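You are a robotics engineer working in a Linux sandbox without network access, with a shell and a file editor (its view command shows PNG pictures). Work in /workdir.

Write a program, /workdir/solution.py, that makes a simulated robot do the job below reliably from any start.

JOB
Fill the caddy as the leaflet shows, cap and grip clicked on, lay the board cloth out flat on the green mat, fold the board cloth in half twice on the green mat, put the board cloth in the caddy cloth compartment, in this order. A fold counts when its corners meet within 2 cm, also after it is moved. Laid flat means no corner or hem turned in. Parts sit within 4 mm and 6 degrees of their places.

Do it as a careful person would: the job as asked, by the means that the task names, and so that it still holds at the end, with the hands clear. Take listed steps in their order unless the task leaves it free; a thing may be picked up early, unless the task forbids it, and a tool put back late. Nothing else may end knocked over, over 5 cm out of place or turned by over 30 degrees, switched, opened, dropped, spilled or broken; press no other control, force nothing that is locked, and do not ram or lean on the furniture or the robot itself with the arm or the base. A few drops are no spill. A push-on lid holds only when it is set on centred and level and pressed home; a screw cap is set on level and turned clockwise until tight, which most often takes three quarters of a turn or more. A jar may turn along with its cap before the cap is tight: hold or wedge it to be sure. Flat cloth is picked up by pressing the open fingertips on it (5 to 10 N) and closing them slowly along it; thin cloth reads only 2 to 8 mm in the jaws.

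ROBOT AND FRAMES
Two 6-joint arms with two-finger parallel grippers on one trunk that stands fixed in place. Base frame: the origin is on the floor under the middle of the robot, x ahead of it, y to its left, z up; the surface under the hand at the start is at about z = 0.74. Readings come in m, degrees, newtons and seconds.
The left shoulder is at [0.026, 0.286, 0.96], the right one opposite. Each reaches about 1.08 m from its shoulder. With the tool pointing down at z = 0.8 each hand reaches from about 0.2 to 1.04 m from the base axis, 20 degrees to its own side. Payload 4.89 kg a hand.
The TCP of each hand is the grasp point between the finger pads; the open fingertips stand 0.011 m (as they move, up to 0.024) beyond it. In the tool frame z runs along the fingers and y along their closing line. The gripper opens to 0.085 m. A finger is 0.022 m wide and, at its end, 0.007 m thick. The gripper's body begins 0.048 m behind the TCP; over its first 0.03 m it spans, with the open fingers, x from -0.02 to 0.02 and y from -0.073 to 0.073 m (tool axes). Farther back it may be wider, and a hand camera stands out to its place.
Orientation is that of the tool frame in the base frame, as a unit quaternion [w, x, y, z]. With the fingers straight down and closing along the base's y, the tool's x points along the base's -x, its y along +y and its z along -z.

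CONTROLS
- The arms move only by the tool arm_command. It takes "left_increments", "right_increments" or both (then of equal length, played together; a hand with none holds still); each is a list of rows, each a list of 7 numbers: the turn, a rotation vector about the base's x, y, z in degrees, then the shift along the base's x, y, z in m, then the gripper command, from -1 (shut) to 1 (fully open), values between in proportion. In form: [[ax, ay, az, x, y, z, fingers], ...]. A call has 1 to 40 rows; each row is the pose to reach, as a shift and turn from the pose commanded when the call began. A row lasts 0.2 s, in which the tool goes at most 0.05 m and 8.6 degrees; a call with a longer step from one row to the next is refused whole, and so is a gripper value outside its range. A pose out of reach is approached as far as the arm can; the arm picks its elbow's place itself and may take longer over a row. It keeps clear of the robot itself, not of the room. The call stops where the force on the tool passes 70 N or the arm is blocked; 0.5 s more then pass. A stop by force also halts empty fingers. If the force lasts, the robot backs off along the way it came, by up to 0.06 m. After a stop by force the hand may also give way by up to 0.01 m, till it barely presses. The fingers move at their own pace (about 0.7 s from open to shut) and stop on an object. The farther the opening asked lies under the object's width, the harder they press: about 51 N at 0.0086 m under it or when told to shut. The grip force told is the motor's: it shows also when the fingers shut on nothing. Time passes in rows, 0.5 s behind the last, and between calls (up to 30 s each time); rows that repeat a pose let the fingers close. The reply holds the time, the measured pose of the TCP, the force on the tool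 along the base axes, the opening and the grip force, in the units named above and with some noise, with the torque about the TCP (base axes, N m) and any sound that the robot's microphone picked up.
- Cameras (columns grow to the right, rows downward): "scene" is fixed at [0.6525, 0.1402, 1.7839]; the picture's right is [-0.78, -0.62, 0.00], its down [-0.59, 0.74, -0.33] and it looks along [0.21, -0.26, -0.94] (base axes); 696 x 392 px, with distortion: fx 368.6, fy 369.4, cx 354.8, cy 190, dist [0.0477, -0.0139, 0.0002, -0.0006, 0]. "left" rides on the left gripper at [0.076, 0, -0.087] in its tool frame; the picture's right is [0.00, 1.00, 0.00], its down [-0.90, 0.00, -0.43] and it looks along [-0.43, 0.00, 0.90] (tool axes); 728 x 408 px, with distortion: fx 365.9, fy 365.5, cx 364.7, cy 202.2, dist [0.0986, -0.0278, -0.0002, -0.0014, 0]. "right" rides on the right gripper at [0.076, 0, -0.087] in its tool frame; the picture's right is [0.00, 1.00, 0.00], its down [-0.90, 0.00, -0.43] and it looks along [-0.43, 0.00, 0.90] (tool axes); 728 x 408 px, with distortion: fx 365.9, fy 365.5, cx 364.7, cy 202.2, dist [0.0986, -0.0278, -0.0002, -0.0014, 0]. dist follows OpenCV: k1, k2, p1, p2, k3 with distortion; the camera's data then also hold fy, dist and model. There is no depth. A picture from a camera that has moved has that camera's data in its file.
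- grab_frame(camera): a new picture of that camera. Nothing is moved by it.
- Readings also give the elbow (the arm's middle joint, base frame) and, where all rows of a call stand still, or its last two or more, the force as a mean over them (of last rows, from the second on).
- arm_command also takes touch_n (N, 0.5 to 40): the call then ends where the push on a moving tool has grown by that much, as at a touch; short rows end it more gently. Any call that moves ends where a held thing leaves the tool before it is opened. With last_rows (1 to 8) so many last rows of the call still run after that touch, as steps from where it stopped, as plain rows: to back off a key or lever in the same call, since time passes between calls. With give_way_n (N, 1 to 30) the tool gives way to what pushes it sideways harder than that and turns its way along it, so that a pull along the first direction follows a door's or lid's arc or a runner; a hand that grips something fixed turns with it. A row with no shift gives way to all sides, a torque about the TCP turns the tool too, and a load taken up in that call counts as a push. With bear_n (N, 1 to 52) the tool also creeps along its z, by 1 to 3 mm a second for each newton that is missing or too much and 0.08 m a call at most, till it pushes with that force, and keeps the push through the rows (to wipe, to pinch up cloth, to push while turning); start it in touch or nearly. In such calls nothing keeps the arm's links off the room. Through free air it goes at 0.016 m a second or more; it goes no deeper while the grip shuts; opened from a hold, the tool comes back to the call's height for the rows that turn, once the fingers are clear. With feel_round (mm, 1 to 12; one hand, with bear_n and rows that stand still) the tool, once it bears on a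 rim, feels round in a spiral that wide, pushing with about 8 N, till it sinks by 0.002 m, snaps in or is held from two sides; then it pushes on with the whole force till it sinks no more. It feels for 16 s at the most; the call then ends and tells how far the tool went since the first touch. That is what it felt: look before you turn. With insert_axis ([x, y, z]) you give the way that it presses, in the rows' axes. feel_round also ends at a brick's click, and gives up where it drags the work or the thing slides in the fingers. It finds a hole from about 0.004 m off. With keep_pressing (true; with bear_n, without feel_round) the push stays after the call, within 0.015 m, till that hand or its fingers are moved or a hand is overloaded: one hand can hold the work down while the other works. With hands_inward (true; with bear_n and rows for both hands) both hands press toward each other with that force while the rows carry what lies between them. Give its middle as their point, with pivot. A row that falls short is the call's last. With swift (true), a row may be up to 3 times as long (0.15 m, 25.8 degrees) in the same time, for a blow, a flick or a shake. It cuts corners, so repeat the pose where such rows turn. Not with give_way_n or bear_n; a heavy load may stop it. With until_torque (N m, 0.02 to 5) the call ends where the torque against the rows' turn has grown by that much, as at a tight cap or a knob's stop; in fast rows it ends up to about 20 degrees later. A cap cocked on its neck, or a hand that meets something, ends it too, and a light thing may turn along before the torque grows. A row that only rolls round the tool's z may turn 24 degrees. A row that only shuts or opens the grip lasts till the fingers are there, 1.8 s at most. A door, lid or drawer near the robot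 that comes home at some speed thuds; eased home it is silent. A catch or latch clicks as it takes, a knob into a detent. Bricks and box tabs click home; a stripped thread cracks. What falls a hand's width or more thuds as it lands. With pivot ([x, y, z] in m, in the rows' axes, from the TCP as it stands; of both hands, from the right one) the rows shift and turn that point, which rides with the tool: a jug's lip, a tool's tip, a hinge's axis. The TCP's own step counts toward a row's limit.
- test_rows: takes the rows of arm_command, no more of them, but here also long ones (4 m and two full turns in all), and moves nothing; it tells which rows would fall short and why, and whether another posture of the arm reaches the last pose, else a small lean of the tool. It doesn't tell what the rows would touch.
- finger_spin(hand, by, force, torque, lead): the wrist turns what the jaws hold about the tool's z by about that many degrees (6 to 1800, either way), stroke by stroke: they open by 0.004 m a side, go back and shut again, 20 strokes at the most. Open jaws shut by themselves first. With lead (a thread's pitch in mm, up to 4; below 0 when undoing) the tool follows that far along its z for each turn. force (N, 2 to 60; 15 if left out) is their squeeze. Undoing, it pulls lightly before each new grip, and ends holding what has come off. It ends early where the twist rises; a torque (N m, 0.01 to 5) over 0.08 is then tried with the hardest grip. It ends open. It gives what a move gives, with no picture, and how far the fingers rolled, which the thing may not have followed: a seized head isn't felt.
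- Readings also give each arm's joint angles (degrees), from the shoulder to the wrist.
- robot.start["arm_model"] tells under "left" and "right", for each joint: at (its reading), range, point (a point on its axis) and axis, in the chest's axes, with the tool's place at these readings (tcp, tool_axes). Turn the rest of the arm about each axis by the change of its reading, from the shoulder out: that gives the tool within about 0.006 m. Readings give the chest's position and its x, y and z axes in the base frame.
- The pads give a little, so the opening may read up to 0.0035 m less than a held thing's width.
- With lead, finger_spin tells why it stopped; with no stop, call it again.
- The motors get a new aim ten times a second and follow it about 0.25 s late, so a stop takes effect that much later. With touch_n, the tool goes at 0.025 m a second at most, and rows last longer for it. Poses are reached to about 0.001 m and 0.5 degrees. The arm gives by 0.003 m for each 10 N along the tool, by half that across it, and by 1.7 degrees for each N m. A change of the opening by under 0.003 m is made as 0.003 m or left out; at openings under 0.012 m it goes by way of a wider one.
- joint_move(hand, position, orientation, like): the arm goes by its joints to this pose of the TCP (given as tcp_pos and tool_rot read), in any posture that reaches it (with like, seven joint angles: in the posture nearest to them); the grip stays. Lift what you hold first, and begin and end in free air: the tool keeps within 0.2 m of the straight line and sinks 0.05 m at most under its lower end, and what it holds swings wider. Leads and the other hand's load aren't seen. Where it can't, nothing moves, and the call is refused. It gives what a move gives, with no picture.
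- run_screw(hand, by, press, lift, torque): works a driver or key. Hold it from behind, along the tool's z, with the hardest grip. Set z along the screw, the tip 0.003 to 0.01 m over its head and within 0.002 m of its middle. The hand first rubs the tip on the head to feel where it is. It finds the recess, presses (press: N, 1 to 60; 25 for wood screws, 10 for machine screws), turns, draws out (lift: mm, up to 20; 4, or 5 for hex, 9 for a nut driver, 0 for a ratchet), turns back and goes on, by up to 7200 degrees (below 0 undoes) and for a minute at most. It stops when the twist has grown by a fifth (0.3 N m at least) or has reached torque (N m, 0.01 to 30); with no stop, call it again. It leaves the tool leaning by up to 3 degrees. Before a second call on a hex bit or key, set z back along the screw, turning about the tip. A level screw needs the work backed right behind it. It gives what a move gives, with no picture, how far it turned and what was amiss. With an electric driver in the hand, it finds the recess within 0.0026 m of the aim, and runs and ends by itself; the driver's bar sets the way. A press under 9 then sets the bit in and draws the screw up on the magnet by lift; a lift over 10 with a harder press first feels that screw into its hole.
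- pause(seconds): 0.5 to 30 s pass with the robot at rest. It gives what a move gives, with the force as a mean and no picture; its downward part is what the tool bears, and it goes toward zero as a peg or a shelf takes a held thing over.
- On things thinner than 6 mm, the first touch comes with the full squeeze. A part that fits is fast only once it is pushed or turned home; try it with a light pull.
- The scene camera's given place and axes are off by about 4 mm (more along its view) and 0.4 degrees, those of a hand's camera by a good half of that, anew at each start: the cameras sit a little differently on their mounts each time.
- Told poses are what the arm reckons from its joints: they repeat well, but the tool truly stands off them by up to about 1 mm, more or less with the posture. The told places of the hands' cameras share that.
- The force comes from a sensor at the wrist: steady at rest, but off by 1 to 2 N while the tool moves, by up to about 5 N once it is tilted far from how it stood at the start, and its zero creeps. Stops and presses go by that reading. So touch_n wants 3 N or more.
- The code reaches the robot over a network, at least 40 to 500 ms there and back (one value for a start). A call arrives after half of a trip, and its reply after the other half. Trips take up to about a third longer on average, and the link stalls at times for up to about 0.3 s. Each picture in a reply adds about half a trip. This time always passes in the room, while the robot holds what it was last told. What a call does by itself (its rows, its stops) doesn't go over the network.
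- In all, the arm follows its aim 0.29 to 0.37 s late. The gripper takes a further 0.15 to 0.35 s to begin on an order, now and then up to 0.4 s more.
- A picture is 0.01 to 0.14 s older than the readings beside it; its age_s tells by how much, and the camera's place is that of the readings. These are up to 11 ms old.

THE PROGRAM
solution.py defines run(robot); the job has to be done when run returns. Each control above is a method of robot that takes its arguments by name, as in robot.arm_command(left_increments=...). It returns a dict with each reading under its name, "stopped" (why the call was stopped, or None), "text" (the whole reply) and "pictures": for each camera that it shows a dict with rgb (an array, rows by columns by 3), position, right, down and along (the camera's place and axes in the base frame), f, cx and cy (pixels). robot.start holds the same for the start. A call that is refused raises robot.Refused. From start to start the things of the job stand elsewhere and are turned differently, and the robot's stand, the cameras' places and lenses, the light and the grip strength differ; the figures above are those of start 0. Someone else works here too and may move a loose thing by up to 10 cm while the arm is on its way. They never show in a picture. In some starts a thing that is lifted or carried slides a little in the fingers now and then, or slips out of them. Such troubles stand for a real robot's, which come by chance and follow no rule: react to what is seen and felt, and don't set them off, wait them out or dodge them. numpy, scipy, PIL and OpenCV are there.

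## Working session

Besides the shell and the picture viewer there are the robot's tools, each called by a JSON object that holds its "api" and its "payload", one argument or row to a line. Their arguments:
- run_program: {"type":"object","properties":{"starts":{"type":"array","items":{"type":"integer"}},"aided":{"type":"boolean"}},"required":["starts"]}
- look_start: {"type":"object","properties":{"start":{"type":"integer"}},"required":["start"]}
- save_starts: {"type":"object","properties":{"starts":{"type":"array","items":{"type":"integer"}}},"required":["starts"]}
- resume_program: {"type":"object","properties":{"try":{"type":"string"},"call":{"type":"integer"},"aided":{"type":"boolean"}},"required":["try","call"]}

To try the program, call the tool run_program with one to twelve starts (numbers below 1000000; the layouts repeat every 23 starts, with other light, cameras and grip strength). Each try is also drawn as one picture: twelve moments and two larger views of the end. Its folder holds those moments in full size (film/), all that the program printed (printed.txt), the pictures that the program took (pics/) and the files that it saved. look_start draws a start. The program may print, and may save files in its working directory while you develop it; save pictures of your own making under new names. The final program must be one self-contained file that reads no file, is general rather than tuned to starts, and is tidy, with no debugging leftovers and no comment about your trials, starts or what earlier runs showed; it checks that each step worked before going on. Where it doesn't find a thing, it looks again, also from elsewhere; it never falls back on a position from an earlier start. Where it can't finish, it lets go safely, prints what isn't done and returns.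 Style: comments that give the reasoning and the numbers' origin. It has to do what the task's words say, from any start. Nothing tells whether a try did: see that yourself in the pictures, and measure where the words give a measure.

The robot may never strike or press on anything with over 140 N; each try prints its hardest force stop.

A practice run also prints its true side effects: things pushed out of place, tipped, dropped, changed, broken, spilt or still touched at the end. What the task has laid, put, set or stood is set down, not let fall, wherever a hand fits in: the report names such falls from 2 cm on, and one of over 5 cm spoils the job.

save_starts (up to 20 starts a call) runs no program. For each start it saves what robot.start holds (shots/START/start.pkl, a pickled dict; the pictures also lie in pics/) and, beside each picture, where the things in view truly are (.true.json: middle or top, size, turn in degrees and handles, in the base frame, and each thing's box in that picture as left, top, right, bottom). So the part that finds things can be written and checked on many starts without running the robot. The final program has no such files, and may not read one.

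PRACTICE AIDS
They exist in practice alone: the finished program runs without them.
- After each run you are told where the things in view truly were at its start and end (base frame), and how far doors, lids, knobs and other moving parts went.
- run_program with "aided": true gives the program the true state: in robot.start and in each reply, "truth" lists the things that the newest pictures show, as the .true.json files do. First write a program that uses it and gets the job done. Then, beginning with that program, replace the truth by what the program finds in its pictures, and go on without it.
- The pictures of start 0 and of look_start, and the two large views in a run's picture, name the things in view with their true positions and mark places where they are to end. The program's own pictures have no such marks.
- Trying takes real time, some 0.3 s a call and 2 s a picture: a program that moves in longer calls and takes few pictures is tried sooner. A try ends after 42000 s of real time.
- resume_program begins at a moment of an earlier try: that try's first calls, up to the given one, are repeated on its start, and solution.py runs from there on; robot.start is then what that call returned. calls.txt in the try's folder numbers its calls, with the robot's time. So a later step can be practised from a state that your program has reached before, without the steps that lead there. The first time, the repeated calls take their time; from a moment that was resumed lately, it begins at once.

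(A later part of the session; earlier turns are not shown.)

```bash
cd /workdir; wc -l src/*.py; cat dev/b.sh; cat src/a_base.py
```

```text
   293 src/a_base.py
   154 src/b_things.py
   277 src/c_eyes.py
   242 src/c_see.py
   546 src/d_kit.py
   140 src/e_shape.py
   663 src/f_cloth.py
    19 src/g_run.py
    11 src/t_all.py
    13 src/t_cloth.py
     7 src/t_drag.py
    19 src/t_draw.py
    23 src/t_drop.py
    15 src/t_f.py
     8 src/t_kit.py
    20 src/t_lab.py
    38 src/t_lib.py
    11 src/t_res.py
    24 src/t_survey.py
    46 src/t_truth.py
     8 src/t_x.py
    18 src/z_dbg.py
  2595 total
#!/bin/bash
/workdir/dev/build.sh a_base.py z_dbg.py b_things.py c_see.py c_eyes.py d_kit.py e_shape.py f_cloth.py "$@"
"""Fill the board-care caddy, then spread, fold and stow the board cloth.

Lengths are in metres, angles in degrees, forces in newtons, all in the base frame.
A pose is a pair (position, rotation matrix).
"""
import re
from collections import namedtuple
from copy import copy
from itertools import permutations, product

import cv2
import numpy as np
from scipy.optimize import linear_sum_assignment
from scipy.spatial.transform import Rotation
np.set_printoptions(precision=4, suppress=True, linewidth=170)  #DBG

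LEFT, RIGHT = HANDS = ('left', 'right')
SIDE = {LEFT: -1, RIGHT: 1}
TABLE = 0.74
UP, DOWN = np.array([0., 0., 1.]), [0, 0, -1]


class Trouble(Exception):
    """A step that did not work, even after it was tried again."""


# ---------------------------------------------------------------- geometry

def unit(v):
    v = np.asarray(v, float)
    return v / np.maximum(np.linalg.norm(v, axis=-1, keepdims=True), 1e-12)


def norm(v):
    return np.linalg.norm(v, axis=-1)


def turn(vector):
    return Rotation.from_rotvec(vector, degrees=True).as_matrix()


def turn_of(R):
    return Rotation.from_matrix(R).as_rotvec(degrees=True)


def rx(angle):
    return turn(np.multiply.outer(angle, [1., 0., 0.]))


def ry(angle):
    return turn(np.multiply.outer(angle, [0., 1., 0.]))


def rz(angle):
    return turn(np.multiply.outer(angle, UP))


def at(xy, z):
    return np.array([xy[0], xy[1], z], float)


def bearing(v):
    return np.degrees(np.arctan2(v[1], v[0]))


def heading(angle):
    return np.array([np.cos(np.radians(angle)), np.sin(np.radians(angle))])


def wrap(angle, period=360):
    return (angle + period / 2) % period - period / 2


def grid(*axes):
    """Every combination of the given values, one to a row."""
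    return np.stack(np.meshgrid(*axes, indexing='ij'), -1).reshape(-1, len(axes)).astype(float)


def between(a, b, share):
    """The pose that lies this share of the way from one to the other."""
    return a[0] + share * (b[0] - a[0]), turn(share * turn_of(b[1] @ a[1].T)) @ a[1]


def tool(spin=0., lean=0., roll=0.):
    """Fingers down, leaning toward the bearing `spin`, with the camera on the side behind."""
    return rz(spin) @ ry(-np.asarray(lean)) @ rx(roll) @ np.diag([-1., 1., -1.])


# ---------------------------------------------------------------- the arms' shape

# From robot.start["arm_model"]: the first joints stand here, upper arm and forearm span 0.817,
# the wrist is set off by 0.134 and 0.1, and the TCP lies 0.242 beyond it.
BASE = {LEFT: np.array([0.06, 0.42, 0.96]), RIGHT: np.array([0.06, -0.42, 0.96])}
MAX_STRETCH, MAX_ROLL = 0.806, 172
CAMERA, SIGHT = np.array([0.076, 0., -0.087]), unit([-0.43, 0., 0.90])
OPEN = 0.085


def wrist(hand, p, z):
    """The wrist's centre, the normal of the arm's plane and the middle wrist joint's axis."""
    centre = p - 0.242 * z
    d = centre - BASE[hand]
    offset = np.arcsin(np.minimum(0.134 / np.hypot(d[..., 0], d[..., 1]), 1))
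    swing = np.arctan2(d[..., 1], d[..., 0]) - SIDE[hand] * offset
    normal = np.stack([-np.sin(swing), np.cos(swing), 0 * swing], -1)
    return centre, normal, unit(np.cross(z, normal))


def posture(hand, p, R):
    """How far the arm is stretched, and how far its last joint is rolled."""
    z, x = R[..., 2], R[..., 0]
    centre, normal, axis = wrist(hand, p, z)
    stretch = norm(centre - 0.1 * axis - SIDE[hand] * 0.134 * normal - BASE[hand])
    return stretch, np.degrees(np.arctan2((np.cross(axis, x) * z).sum(-1), -(axis * x).sum(-1)))


def in_reach(hand, p, R):
    stretch, roll = posture(hand, p, R)
    return (stretch < MAX_STRETCH) & (abs(roll) < MAX_ROLL)


def rolled(hand, p, z, roll):
    """The orientation that has its fingers along z and the last joint at that roll."""
    x = turn(-z * roll) @ -wrist(hand, p, z)[2]
    return np.stack([x, np.cross(z, x), z], -1)


def tip(gap):
    """How far the fingertips stand beyond the TCP: they swing on 57 mm links, 11 to 24.5 mm."""
    return -0.0323 + np.sqrt(0.057 ** 2 - (gap / 2 - 0.005) ** 2)


def clearance(hand, p, R, gap, balls):
    """For each pose, the least room between the hand or forearm and the balls (x, y, z, radius)."""
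    if not len(balls):
        return np.ones(len(p))
    X = balls[:, :3].astype(np.float32)
    q = ((X - p[:, None]) @ R).astype(np.float32)
    q[..., 1] = abs(q[..., 1])

    def box(low, high):
        return norm(np.maximum(np.maximum(np.float32(low) - q, q - np.float32(high)), 0))

    def link(a, b):
        d, e = X - a[:, None], (b - a)[:, None]
        share = np.clip((d * e).sum(-1) / (e * e).sum(-1), 0, 1)
        return norm(d - share[..., None] * e) - 0.045

    centre, normal, axis = wrist(hand, p, R[..., 2])
    bend = centre - 0.1 * axis
    forearm = bend - SIDE[hand] * 0.134 * normal
    barrel = np.hypot(np.maximum(norm(q[..., :2]) - 0.039, 0),
                      np.maximum(abs(q[..., 2] + 0.18) - 0.105, 0))
    room = np.min([box([-0.011, gap / 2, -0.03], [0.011, gap / 2 + 0.012, tip(gap)]),  # fingers
                   box([-0.02, 0, -0.08], [0.02, gap / 2 + 0.03, -0.03]),              # knuckles
                   box([0.03, 0, -0.125], [0.10, 0.022, -0.07]),                       # camera
                   box([-0.056, 0, -0.128], [0, 0.018, -0.084]),                       # plug box
                   barrel, link(centre + 0.02 * axis, bend), link(bend, forearm),
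                   link(forearm, forearm + 0.2 * unit(BASE[hand] - forearm))], 0)
    return (room - balls[:, 3]).min(1)


def lowest(p, R, gap):
    """The height of the hand's lowest point."""
    corners = np.vstack([grid([-0.011, 0.011], [-gap / 2 - 0.007, gap / 2 + 0.007], [tip(gap)]),
                         grid([-0.02, 0.02], [-gap / 2 - 0.03, gap / 2 + 0.03], [-0.03]),
                         grid([-0.056, 0.10], [-0.022, 0.022], [-0.075]),
                         grid([-0.04, 0.04], [-0.04, 0.04], [-0.08, -0.28])])
    return p[..., 2] + (R[..., 2, :] @ corners.T).min(-1)


# ---------------------------------------------------------------- moving

class Arms:
    """Moves to poses in the base frame, on top of the robot's rows of increments."""

    def __init__(self, robot):
        self.robot, self.last = robot, robot.start
        self.gap = {hand: OPEN for hand in HANDS}   # the openings asked for
        self.heard = ''
        self.rest = {}      # the rows that a stop has left over

    def pos(self, hand):
        return np.array(self.last[hand + '_tcp_pos'])

    def rot(self, hand):
        return Rotation.from_quat(np.roll(self.last[hand + '_tool_rot'], -1)).as_matrix()

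    def pose(self, hand):
        return self.pos(hand), self.rot(hand)

    def opening(self, hand):
        return self.last[hand + '_finger_gap']

    def force(self, hand):
        return np.array(self.last.get(hand + '_mean force', self.last[hand + '_force']))

    def torque(self, hand):
        return np.array(self.last[hand + '_wrist_torque'])

    def send(self, paths, gaps=None, **options):
        """Play one pose to a row for each hand. True if every row was reached."""
        gaps, done = gaps or {}, 0
        count = len(next(iter(paths.values())))
        finished = True
        while done < count and finished:
            rows = {}
            for hand, path in paths.items():
                p0, R0 = self.pose(hand)
                rows[hand] = []
                for k in range(done, min(done + 40, count)):
                    swing = turn_of(path[k][1] @ R0.T)
                    if norm(swing) > 165:   # a rotation vector would jump at half a turn
                        break
                    gap = gaps[hand][k] if hand in gaps else self.gap[hand]
                    rows[hand].append([*map(float, swing), *map(float, path[k][0] - p0),
                                       float(np.clip(2 * gap / OPEN - 1, -1, 1))])
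            size = min(map(len, rows.values()))
            self.last = self.robot.arm_command(
                **{hand + '_increments': rows[hand][:size] for hand in rows}, **options)
            stop = re.search(r'row (\d+)', self.last['stopped'] or '')
            done += int(stop[1]) - 1 if stop else size
            self.heard += ''.join(line for line in self.last['text'].splitlines() if 'heard' in line)
            finished = not self.last['stopped'] and 'out of reach' not in self.last['text']
            self.tell(options)  #DBG
        self.gap.update({hand: gaps[hand][-1] for hand in gaps})
        self.rest = {hand: path[done:] for hand, path in paths.items()}
        return finished

    def tell(self, options):  #DBG
        for l in self.last['text'].split('\n'):  #DBG
            if 'force on the tool changed' in l or ('touch_n' in options and 'touch' in l and 'sound' not in l): continue  #DBG
            if any(w in l for w in ('reach', 'sound', 'heard', 'stopped', 'click', 'went', 'left the', 'meet')): dbg('   !', self.last['time'], l[:230])  #DBG

    def go(self, ways, step=0.045, hold=0, ease=False, **options):
        """Move each hand through its poses in straight lines, `step` to a row.

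        The last joint's roll is blended, so that it never winds past its end. `hold` rows of
        standing still follow. An orientation of None keeps the one before.
        """
        ways = {hand: [way] if isinstance(way, tuple) else way for hand, way in ways.items()}
        paths = {hand: [] for hand in ways}
        now = {hand: self.pose(hand) for hand in ways}
        for leg in zip(*ways.values()):
            goal = {hand: (np.array(p, float), now[hand][1] if R is None else R)
                    for hand, (p, R) in zip(ways, leg)}
            rolls = {hand: (posture(hand, *now[hand])[1], posture(hand, *goal[hand])[1])
                     for hand in ways}
            count = 1
            for hand in ways:
                length = norm(goal[hand][0] - now[hand][0])
                swing = np.degrees(np.arccos(min(1, now[hand][1][:, 2] @ goal[hand][1][:, 2])))
                # A row may turn by 8.6 degrees; the arm's own swing adds to the roll.
                count = max(count, length / step,
                            (abs(rolls[hand][1] - rolls[hand][0]) + swing) / 7.5 + 15 * length)
            count = int(np.ceil(count * (1.5 if ease else 1)))
            before = now
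            for t in np.arange(1, count + 1) / count:
                t, row = t * t * (3 - 2 * t) if ease else t, {}
                for hand in ways:
                    (p0, R0), (p1, R1), (roll0, roll1) = now[hand], goal[hand], rolls[hand]
                    p, z = p0 + t * (p1 - p0), unit(R0[:, 2] + t * (R1[:, 2] - R0[:, 2]))
                    row[hand] = p, rolled(hand, p, z, roll0 + t * (roll1 - roll0))
                # With the wrist nearly straight, the hand can turn faster still.
                parts = 1 + max(norm(turn_of(row[hand][1] @ before[hand][1].T)) for hand in ways) // 8.2
                for hand in ways:
                    paths[hand] += [between(before[hand], row[hand], k / parts) for k in np.arange(parts) + 1]
                before = row
            now = goal
        return self.send({hand: path + path[-1:] * hold for hand, path in paths.items()}, **options)

    def move(self, hand, *poses, **options):
        return self.go({hand: list(poses)}, **options)

    def travel(self, hand, *poses):
        """Move through free air, and come to rest."""
        if not self.move(hand, *poses, hold=1) and self.last['stopped']:
            raise Trouble(f'the {hand} hand was stopped on its way')

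    def shift(self, hand, by, **options):
        return self.move(hand, (self.pos(hand) + by, None), **options)

    def grip(self, gaps, rows=1, hold=0, **options):
        """Bring the jaws to these openings, evenly over so many rows."""
        steps = {hand: [*np.linspace(self.gap[hand], gap, rows + 1)[1:], *[gap] * hold]
                 for hand, gap in gaps.items()}
        return self.send({hand: [self.pose(hand)] * (rows + hold) for hand in gaps}, steps, **options)

    def picture(self, camera):
        reply = self.robot.grab_frame(camera=camera)
        self.truth = reply.get('truth')  #DBG
        keep(self, reply['pictures'][camera], camera)  #DBG
        return reply['pictures'][camera]
```

```bash
cd /workdir; sed -n 1,420p src/f_cloth.py
```

```text
# ---------------------------------------------------------------- spreading, folding, stowing

BITE = 0.04     # the opening with which the cloth is pinched
FINGER = 0.011  # half a finger's width


def tips(xyz, R, gap=0.):
    """The pose that has the middle between the fingertips at this point."""
    return np.array(xyz, float) - tip(gap) * R[:, 2], R


def hovering(xy, R, gap, distance=0.14):
    """From where the fingers come down on a spot: along their own axis, which keeps the two arms apart."""
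    return tips(at(xy, MAT_Z) - distance * R[:, 2], R, gap)


class Pair:
    """The hands as one body: for each, its fingertips' place from their middle and its orientation."""

    def __init__(self, hands):
        self.hands = hands

    @classmethod
    def abreast(cls, width, spin, lean):
        return cls({hand: (np.array([0, -SIDE[hand] * width / 2, 0]), tool(SIDE[hand] * spin, lean))
                    for hand in HANDS})

    def poses(self, x, y, z, tilt=0., spin=0.):
        """The hands' poses, with the fingers tilted forward by at least that, and more for reach."""
        for more in range(0, 40, 2):
            swing = ry(-tilt - more) @ rz(spin)
            poses = {hand: tips([x, y, z] + swing @ place, swing @ R) for hand, (place, R) in self.hands.items()}
            if all(posture(hand, *pose)[0] < MAX_STRETCH for hand, pose in poses.items()):
                break
        if more: dbg('   more tilt', x, y, z, tilt, more)  #DBG
        return poses

    def ways(self, stops):
        poses = [self.poses(*stop) for stop in stops]
        return {hand: [pose[hand] for pose in poses] for hand in self.hands}


class Spoilt(Exception):
    """A move went wrong, and the cloth has to be looked at anew."""


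class Cloth:
    def __init__(self, arms, eyes, kit):
        self.arms, self.eyes, self.kit = arms, eyes, kit
        self.seen = None    # its latest outline
        self.tried = []     # where corners were pinched
        self.tolerance = 0.024
        self.zero = 0.      # what the force sensors read just before the fingers touched down

    @property
    def y(self):
        return self.eyes.mat.p[1]

    # ---- looking

    def park(self, hand):
        if norm(self.arms.pos(hand) - PARK[hand][0]) > 0.01:
            self.arms.gap[hand] = OPEN
            self.arms.travel(hand, PARK[hand])

    def calibrate(self):
        """Three views of the mat's edges tell how the left camera sits on its mount."""
        self.park(RIGHT)
        self.eyes.find_mat()
        pictures = self.eyes.around(LEFT, self.eyes.mat.p, 0.42, (90, 0, -90))
        self.eyes.mat = fit(self.eyes.mat, pictures, STANDING, reaches=(12, 8, 5, 3, 2.5), calibrate=True)
        dbg('mat', self.eyes.mat.p, self.eyes.mat.yaw, self.eyes.mat.match, self.eyes.mounts[LEFT])  #DBG

    def view(self, target, distance):
        """The hand that is nearer to the target, and its picture from above; the other keeps out of the way."""
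        hand, other = (LEFT, RIGHT) if target[1] > self.y - 0.12 else (RIGHT, LEFT)
        self.park(other)
        self.arms.gap[hand] = OPEN
        return hand, self.eyes.look(hand, at(target, TABLE), SIDE[hand] * 90, distance)

    def whereabouts(self):
        plan = Plan([TABLE_EDGE - 0.05, self.y - 0.7], [1.15, self.y + 0.8], 0.004)
        for y in (0.2, -0.1, -0.4, 0.5):
            _, picture = self.view([0.8, self.y + y], 0.52)
            for patch in plan.patches(plan.votes([picture], 'orange', MAT_Z) > 0.5, 0.004, 0.01):
                return patch.mean(0)
        raise Trouble('the cloth is nowhere to be seen')

    def look(self, target, distance, z=MAT_Z + 0.001):
        """Get the cloth's whole outline. Returns the hand that saw it."""
        for _ in range(5):
            hand, picture = self.view(target, distance)
            plan = Plan(np.subtract(target[:2], 0.3), np.add(target[:2], 0.3), 0.001)
            mask = plan.votes([picture], 'orange', z) > 0.5
            mask = cv2.morphologyEx(np.uint8(mask), cv2.MORPH_CLOSE, plan.disc(0.002))
            if mask.sum() * plan.cell ** 2 < 0.004:
                target = self.whereabouts()
                continue
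            self.seen = Outline(plan, mask)
            self.audit(picture, plan, z)  #DBG
            shown = cv2.erode(picture.sample(plan.where(picture, z), picture.free), plan.disc(0.003), borderValue=0)
            if plan.read(shown, self.seen.xy).all():
                return hand
            target, distance = self.seen.middle, min(distance + 0.06, 0.58)
        raise Trouble('the cloth cannot be seen as a whole')

    def truth(self, tag, camera=None):  #DBG
        if camera and self.arms.robot.start.get('truth'): self.arms.picture(camera)  #DBG
        for t in self.arms.truth or ():  #DBG
            if t['name'] == 'board cloth':  #DBG
                C = np.array(t['own_corners']); self.C = C; d = sorted(norm(a - b) for i, a in enumerate(C) for b in C[:i])  #DBG
                dbg('TRUE', tag, '%.0f' % self.arms.last['time'], C.round(3).tolist(), 'open', t['lies_open'], 'top', t['top_z'], 'pairs', (np.array(d) * 1000).round().astype(int).tolist())  #DBG
                return d  #DBG

    def audit(self, picture, plan, z):  #DBG
        o = self.seen; self.C = np.zeros((0, 3)); self.truth('look')  #DBG
        dbg('  seen area %.4f' % o.area, 'quad', o.quad.round(3).tolist(), 'sides', (o.sides * 1000).round().astype(int), 'missing', (o.missing * 1000).round().astype(int))  #DBG
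        im = np.clip(picture.sample(plan.where(picture, z))[::-1, ::-1, ::-1] * 190, 0, 255).astype(np.uint8).copy()  #DBG
        px = lambda q: (int(len(im[0]) - 1 - (q[1] - plan.low[1]) / plan.cell), int(len(im) - 1 - (q[0] - plan.low[0]) / plan.cell))  #DBG
        for k, q in enumerate(self.C): cv2.circle(im, px(q), 5, (255, 0, 0), -1)  #DBG
        cv2.imwrite('t%03d.png' % _N[0], im)  #DBG

    # ---- the hands' moves

    def fingertips(self, hand):
        return self.arms.pos(hand) + tip(0) * self.arms.rot(hand)[:, 2]

    def orientation(self, hand, places, spins, leans, gap):
        """The orientation nearest to the first spin and lean in which the hand gets to all the places."""
        options = [(abs(spin - spins[0]) + 0.7 * abs(lean - leans[0]), tool(spin, lean))
                   for spin in spins for lean in leans]
        obstacles = self.eyes.obstacles()
        for _, R in sorted(options, key=lambda option: option[0]):
            p = np.array([pose[0] for xy in places for pose in (tips(at(xy, TABLE), R, gap), hovering(xy, R, gap))])
            Rs = np.tile(R, (len(p), 1, 1))
            if in_reach(hand, p, Rs).all() and clearance(hand, p, Rs, gap, obstacles).min() > 0.006:
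                return R
        return None

    def touch(self, spots, gap, over=0.016, distance=0.14):
        """Set the fingertips down on these spots: for each hand a place and an orientation."""
        arms = self.arms
        if any(R is None for _, R in spots.values()):
            raise Spoilt
        arms.gap.update({hand: gap for hand in spots})
        if not arms.go({hand: [hovering(xy, R, gap, distance), tips(at(xy, MAT_Z + over), R, gap)]
                        for hand, (xy, R) in spots.items()}, hold=3):
            raise Spoilt
        self.zero = float(np.clip(max(arms.force(hand)[2] for hand in spots), -2, 3))
        for hand, (xy, R) in spots.items():
            arms.move(hand, tips(at(xy, TABLE - 0.005), R, gap), touch_n=4)

    def pressing(self, force):
        return dict(bear_n=force + self.zero, insert_axis=DOWN)

    def holding(self, hand):
        """The jaws read 0 when they are empty, 0.002 on a single ridge of cloth and 0.008 on a wad."""
        return 0.001 < self.arms.opening(hand) < 0.012

    def pinch(self, hands, thickness=0.0045):
        """Close slowly while pressing on the cloth, which rises in a ridge between the fingers."""
        for rows, force in ((5, 8), (3, 4)):    # weak jaws stick on the mat until the push is eased
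            self.arms.grip({hand: 0 for hand in hands}, rows=rows, hold=2, **self.pressing(force))
            dbg('  pinched', [(h, self.fingertips(h).round(4).tolist(), self.arms.opening(h)) for h in hands])  #DBG
            if max(map(self.arms.opening, hands)) < thickness:
                break
        if not all(map(self.holding, hands)):
            raise Spoilt

    def carry(self, ways, **options):
        arms = self.arms
        done = arms.go(ways, **options)
        for _ in range(3):      # a wad that gives in the jaws stops the move too
            if 'left the tool' in (arms.last['stopped'] or '') and all(map(self.holding, ways)):
                done = arms.send(arms.rest)
        if not done or not all(map(self.holding, ways)):
            dbg('LOST', [self.arms.opening(h) for h in ways], self.arms.last['stopped'])  #DBG
            raise Spoilt

    def let_go(self, gap, back):
        """Open, draw the fingers out of the cloth that way, and rise."""
        arms = self.arms
        arms.grip({hand: gap for hand in back}, rows=2)
        arms.go({hand: [(arms.pos(hand) + back[hand], None), (arms.pos(hand) + back[hand] + 0.1 * UP, None)]
                 for hand in back}, step=0.025)

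    def along_fingers(self):
        return {hand: -0.04 * self.arms.rot(hand)[:, 2] for hand in HANDS}

    def rise(self, *hands):
        self.arms.go({hand: [(self.arms.pos(hand) + by, None) for by in ([0, 0, 0.04], [-0.02, 0, 0.13])] for hand in hands})

    def settle(self):
        """After a mishap: lay on the table whatever the hands still hold, and let go."""
        arms = self.arms
        held = [hand for hand in HANDS if self.holding(hand)]
        keeper = [hand for hand in held if self.fingertips(hand)[2] > 0.765][:1]
        for hand in HANDS:
            if hand not in keeper and norm(arms.pos(hand) - PARK[hand][0]) > 0.01:
                self.let_go(0.03, {hand: 0.01 * UP})
                self.park(hand)
        try:
            for hand in keeper:
                self.trail(hand)
        except Spoilt:      # that hand lost it too
            self.let_go(0.03, {hand: 0.01 * UP for hand in keeper})

    # ---- spreading

    def corner_grip(self, hand, corner, depth):
        """Leaning back a little, the fingers press with their inner edge, where the corner is wide enough."""
        xy = corner.xy + depth * corner.into
        R = self.orientation(hand, [xy], [bearing(corner.into)], (-4, -10, -16, -22, 6, 14, 22), BITE)
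        return None if R is None or xy[0] < TABLE_EDGE + 0.03 else (xy, R)

    def take_corner(self, corners):
        """Pinch the first of these corners that is in reach and was not just tried. Returns it and the hand."""
        corners = sorted(corners, key=lambda corner: any(norm(corner.xy - xy) < 0.02 for xy in self.tried[-2:]))
        for corner, hand in product([*corners, *self.seen.spots()], HANDS):
            grips = [self.corner_grip(hand, corner, depth) for depth in (0.022, 0.035)]
            if None not in grips:
                break
        else:
            raise Trouble('the cloth is out of reach')
        self.tried.append(corner.xy)
        self.park(RIGHT if hand == LEFT else LEFT)
        for xy, R in grips:
            self.touch({hand: (xy, R)}, BITE, over=0.06)
            try:
                self.pinch([hand])
                self.carry({hand: tips(at(xy, TABLE + 0.04), R)}, step=0.015, hold=1)
                return corner, hand
            except Spoilt:
                self.let_go(BITE, {hand: 0.01 * UP})
        raise Spoilt

    def open_out(self):
        """Draw a corner at one side away from the heap's long axis: its pleats open like a fan."""
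        seen = self.seen
        middle, along = rectangle(seen.xy)
        home = np.array([0.78, self.y])

        def outward(corner):
            return heading(along + 90) * np.sign((corner.xy - middle) @ heading(along + 90))

        def worth(corner):
            return ((corner.xy - middle + 0.3 * (home - middle)) @ outward(corner)
                    - 0.3 * abs((corner.xy - middle) @ heading(along)) - 0.0012 * max(corner.angle - 105, 0))

        corner, hand = self.take_corner(sorted(seen.corners(), key=worth, reverse=True))
        start = corner.xy
        end = np.clip(start + 0.24 * unit(outward(corner) + 9 * (home - start)), home - [0.1, 0.1], home + [0.1, 0.3])
        dbg('OPEN OUT', hand, start, end)  #DBG
        R = self.orientation(hand, [end], bearing(start - end) + np.array([0, 30, -30, 60, -60, 90, -90, 135, -135, 180]),
                             (0, 10, -10, 20, -20, 30), 0)
        if R is None:
            raise Spoilt
        self.carry({hand: [tips(at(end, TABLE + 0.03), R), tips(at(end, MAT_Z + 0.008), R)]}, step=0.025)
        self.let_go(0.05, {hand: 0.02 * UP})
        return (seen.middle + end) / 2

    def trail(self, hand):
        """Let it hang at full length (its diagonal is 0.41), and lay it down in a line.

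        What touches down first hung lowest, so that end of the line is a true corner. The left hand
        lays it aslant, with that end where it reaches best.
        """
        arms = self.arms
        start, end = ([0.88, 0.38], [0.67, 0.02]) if hand == LEFT else ([0.88, self.y], [0.66, self.y + 0.05])
        alone = Pair({hand: (np.zeros(3), tool())})
        p = arms.pos(hand)
        above = at(p + 0.05 * unit(BASE[hand] - p), max(p[2], 0.98))    # the reach is shorter up there
        self.carry({hand: [(above, None), alone.poses(*start, 1.18, 35)[hand]]}, step=0.03, hold=5)
        self.carry(alone.ways([(*start, 1.14, 35), (*end, 0.765, 10)]), step=0.025)
        self.let_go(0.05, {hand: 0.02 * UP})
        return np.add(start, end) / 2

    def shake_out(self):
        """Hang it from an outlying corner; from a true one, that leaves it with nothing but pleats."""
        middle = self.seen.xy.mean(0)
        _, hand = self.take_corner(sorted(self.seen.corners(), key=lambda corner: (
            -norm(corner.xy - middle) - 0.5 * (corner.xy - middle) @ heading(60))))
        dbg('SHAKE OUT', hand)  #DBG
        return self.trail(hand)

    def end_grips(self):
        """Grips on two opposite corners: only those can lie so far apart."""
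        pairs = [(a, b) for a, b in permutations(self.seen.corners(), 2)
                 if norm(a.xy - b.xy) > 0.355 and a.xy[1] - b.xy[1] > 0.15]
        for ends in sorted(pairs, key=lambda ends: -norm(ends[0].xy - ends[1].xy)):
            grips = {hand: self.corner_grip(hand, corner, 0.028) for hand, corner in zip(HANDS, ends)}
            if None not in grips.values():
                return grips

    def hem_grip(self, hand, stretch, inward):
        """A grip near the start of this stretch of border that raises a ridge along it."""
        for k in range(18, 80, 4):
            along = unit(stretch[k + 40] - stretch[k - 8])
            across = inward * np.array([-along[1], along[0]])
            xy = stretch[k] + (0.008 + BITE / 2) * across
            # Both fingers have to be on the cloth with their whole width.
            if all(self.seen.depth(xy + side * (BITE / 2 + 0.002) * across - FINGER * along) > 0.004 for side in (-1, 1)):
                R = self.orientation(hand, [xy], bearing(along) + np.array([0, 12, -12, 24, -24]),
                                     (12, 6, 18, 0, 24, -6, -12, -18), BITE)
                return None if R is None else (xy, R)

    def hem_grips(self):
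        """Grips on both ends of a hem, if one is to be seen that the hands reach."""
        if self.seen.area < 0.031:
            return None     # a heap's border is all folds
        # What hung free in the last lay is now on the far side.
        hems = [hem for hem in self.seen.hems() if hem[0] < 3.5 and hem[1][:, 0].min() > TABLE_EDGE + 0.04]
        for odd, stretch in sorted(hems, key=lambda hem: hem[0] - 6 * hem[1][:, 0].mean()):
            ends = sorted([(stretch, 1), (stretch[::-1], -1)], key=lambda end: -end[0][0, 1])
            grips = {hand: self.hem_grip(hand, *end) for hand, end in zip(HANDS, ends)}
            dbg('hem %.1f' % odd, [e[0][0].round(3).tolist() for e in ends], [g is not None for g in grips.values()])  #DBG
            # One behind the other, the hands would be in each other's way.
            if None not in grips.values() and grips[LEFT][0][1] - grips[RIGHT][0][1] > 0.07:
                return grips

    def stretch(self):
        """Draw the hands apart until the held edge is taut; returns a width that is just slack."""
        arms = self.arms

        def pull():
            return (arms.force(RIGHT)[1] - arms.force(LEFT)[1]) / 2

        slack = pull()
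        for _ in range(30):
            width = self.fingertips(LEFT)[1] - self.fingertips(RIGHT)[1]
            if pull() - slack > 3.5 or width > 0.38:
                break
            self.carry({hand: (arms.pos(hand) - [0, SIDE[hand] * 0.004, 0], None) for hand in HANDS}, hold=2)
        dbg('  stretched', width, pull() - slack, [arms.opening(h) for h in HANDS])  #DBG
        return width - 0.006

    def hang_and_lay(self, grips):
        """Lift the cloth with both hands, stretch it, and lay it toward the robot.

        Dragged on, it unrolls what is tucked under at its far end. A held hem is let go beyond
        the table's edge, where it falls open.
        """
        arms = self.arms
        self.touch(grips, BITE, over=0.035)
        self.pinch(HANDS)
        width = norm(self.fingertips(LEFT) - self.fingertips(RIGHT))
        self.carry({hand: (arms.pos(hand) + 0.06 * UP, None) for hand in HANDS}, step=0.015, hold=1)
        self.carry(Pair.abreast(width - 0.015, 90, 15).poses(0.8, max(self.y, 0.06), 1.07, 15), step=0.03, hold=3)
        width = self.stretch()
        pair, y = Pair.abreast(width, 90, 15), max(self.y, width / 2 - 0.11)    # the right hand keeps off the caddy
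        self.truth('hanging', 'scene')  #DBG
        self.carry(pair.ways([(0.98, y, 1.05, 45)]), step=0.03, hold=3, ease=True)
        self.carry(pair.ways([(0.93, y, 0.98, 45), (0.82, y, 0.86, 45), (0.67, y, 0.775, 40)]), step=0.025, hold=1)
        # Only a sheet that lies open, or did so before, has weight enough on the table to stay there.
        plan = Plan([0.7, y - 0.25], [1.05, y + 0.25], 0.003)
        area = plan.votes([self.eyes.snap('scene')], 'orange', MAT_Z).sum() * plan.cell ** 2
        dbg('  lying %.4f' % area)  #DBG
        if area > 0.055 or (self.seen.area > 0.062 and 0.22 < width < 0.28):
            self.carry(pair.ways([(TABLE_EDGE - 0.04, y, 0.75, 45)]), step=0.025, hold=1)
        self.let_go(0.03, self.along_fingers())

    def draw_onto_mat(self, force):
        """Press lightly on its far corners, and draw it along until the near hem is on the mat.

        Leaning fingers press with their rear edge, which takes the cloth along; flat tips slide on it.
        Then they glide on over the corners' tips, which may have curled up.
        """
        arms, seen, spots, shifts = self.arms, self.seen, {}, {}
        depth, width = 0.011, 0.02
        for hand, corner in ((LEFT, FAR_LEFT), (RIGHT, FAR_RIGHT)):
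            start = seen.inside(corner, depth, width)
            end = np.array([0.964 - depth, self.y - SIDE[hand] * (seen.sides[2] / 2 + 0.001 - width)])
            R = self.orientation(hand, [start, end + [FINGER + depth - 0.004, 0]], SIDE[hand] * np.array([15, 0]), range(30, 46, 3), 0)
            spots[hand], shifts[hand] = (start + [FINGER, 0], R), at(end - start, 0)
        self.touch(spots, 0)
        arms.go({hand: [(arms.pos(hand) + share * shifts[hand], None) for share in (0, 0, 1)] for hand in HANDS},
                step=0.008, hold=2, **self.pressing(force))
        self.truth('drawn', 'scene')  #DBG
        arms.go({hand: [(arms.pos(hand) + [out * (depth - 0.006), -SIDE[hand] * out * (width - 0.006), up], None)
                        for out, up in ((0, 0.0045), (0, 0.0045), (1, 0.0045), (1, 0))] for hand in HANDS}, step=0.006, hold=2)
        self.rise(*HANDS)

    def iron(self, corner):
        """Flatten a kinked corner: drawn inward, a tip that is bent down unrolls; then it is pressed."""
        arms, quad = self.arms, self.seen.quad
        hand, other = (LEFT, RIGHT) if corner in (NEAR_LEFT, FAR_LEFT) else (RIGHT, LEFT)
        out = unit(quad[corner] - quad.mean(0))
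        xy = quad[corner] - 0.024 * out + [FINGER, 0]
        self.park(other)
        self.touch({hand: (xy, self.orientation(hand, [xy + 0.015 * out], [0], range(30, 46, 3), 0))}, 0, over=0.025)
        arms.move(hand, *[(arms.pos(hand) + at(by * out, up), None) for by, up in (
            (-0.008, 0), (-0.008, 0.004), (-0.008, 0.004), (0.006, 0.004), (0.006, 0), (0.006, 0), (0.013, 0))], step=0.004, hold=2)
        self.rise(hand)

    def on_mat(self):
        return self.eyes.on_mat(np.c_[self.seen.quad, np.full(4, MAT_Z)], 0).all()

    def spread(self):
        self.look(self.whereabouts() if self.seen is None else [0.78, self.y], 0.45)
        lays, force, ironed = 0, 3, False
        for k in range(60):
            seen, target = self.seen, np.array([0.78, self.y])
            if self.arms.last['time'] > CAP: raise Trouble('time cap')  #DBG
            whole, sharp = abs(seen.sides - CLOTH) < 0.009, seen.missing < np.interp(k, [6, 14], [0.007, 0.0095])
            # The near corners will be hidden by the first fold, which turns a kinked one in.
            sharp[:2] = seen.missing[:2] < (np.interp(k, [20, 40], [0.0065, 0.0095]) if ironed else 0.0042)
            lies_open = whole.all() and self.on_mat()
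            if lies_open and sharp.all():
                return
            try:
                if lies_open and not ironed and seen.missing.max() < 0.013:
                    ironed = True
                    dbg('IRON', np.flatnonzero(~sharp))  #DBG
                    for corner in np.flatnonzero(~sharp):
                        self.iron(corner)
                elif whole[2] and sharp[2:].all() and seen.quad[2:, 0].max() < 0.87 and seen.area > 0.055:
                    dbg('DRAW')  #DBG
                    force, ironed = min(force + 2, 9), False    # the fingers may have slid on it the time before
                    self.draw_onto_mat(force)
                elif grips := lays < 5 and (self.hem_grips() or self.end_grips()):
```

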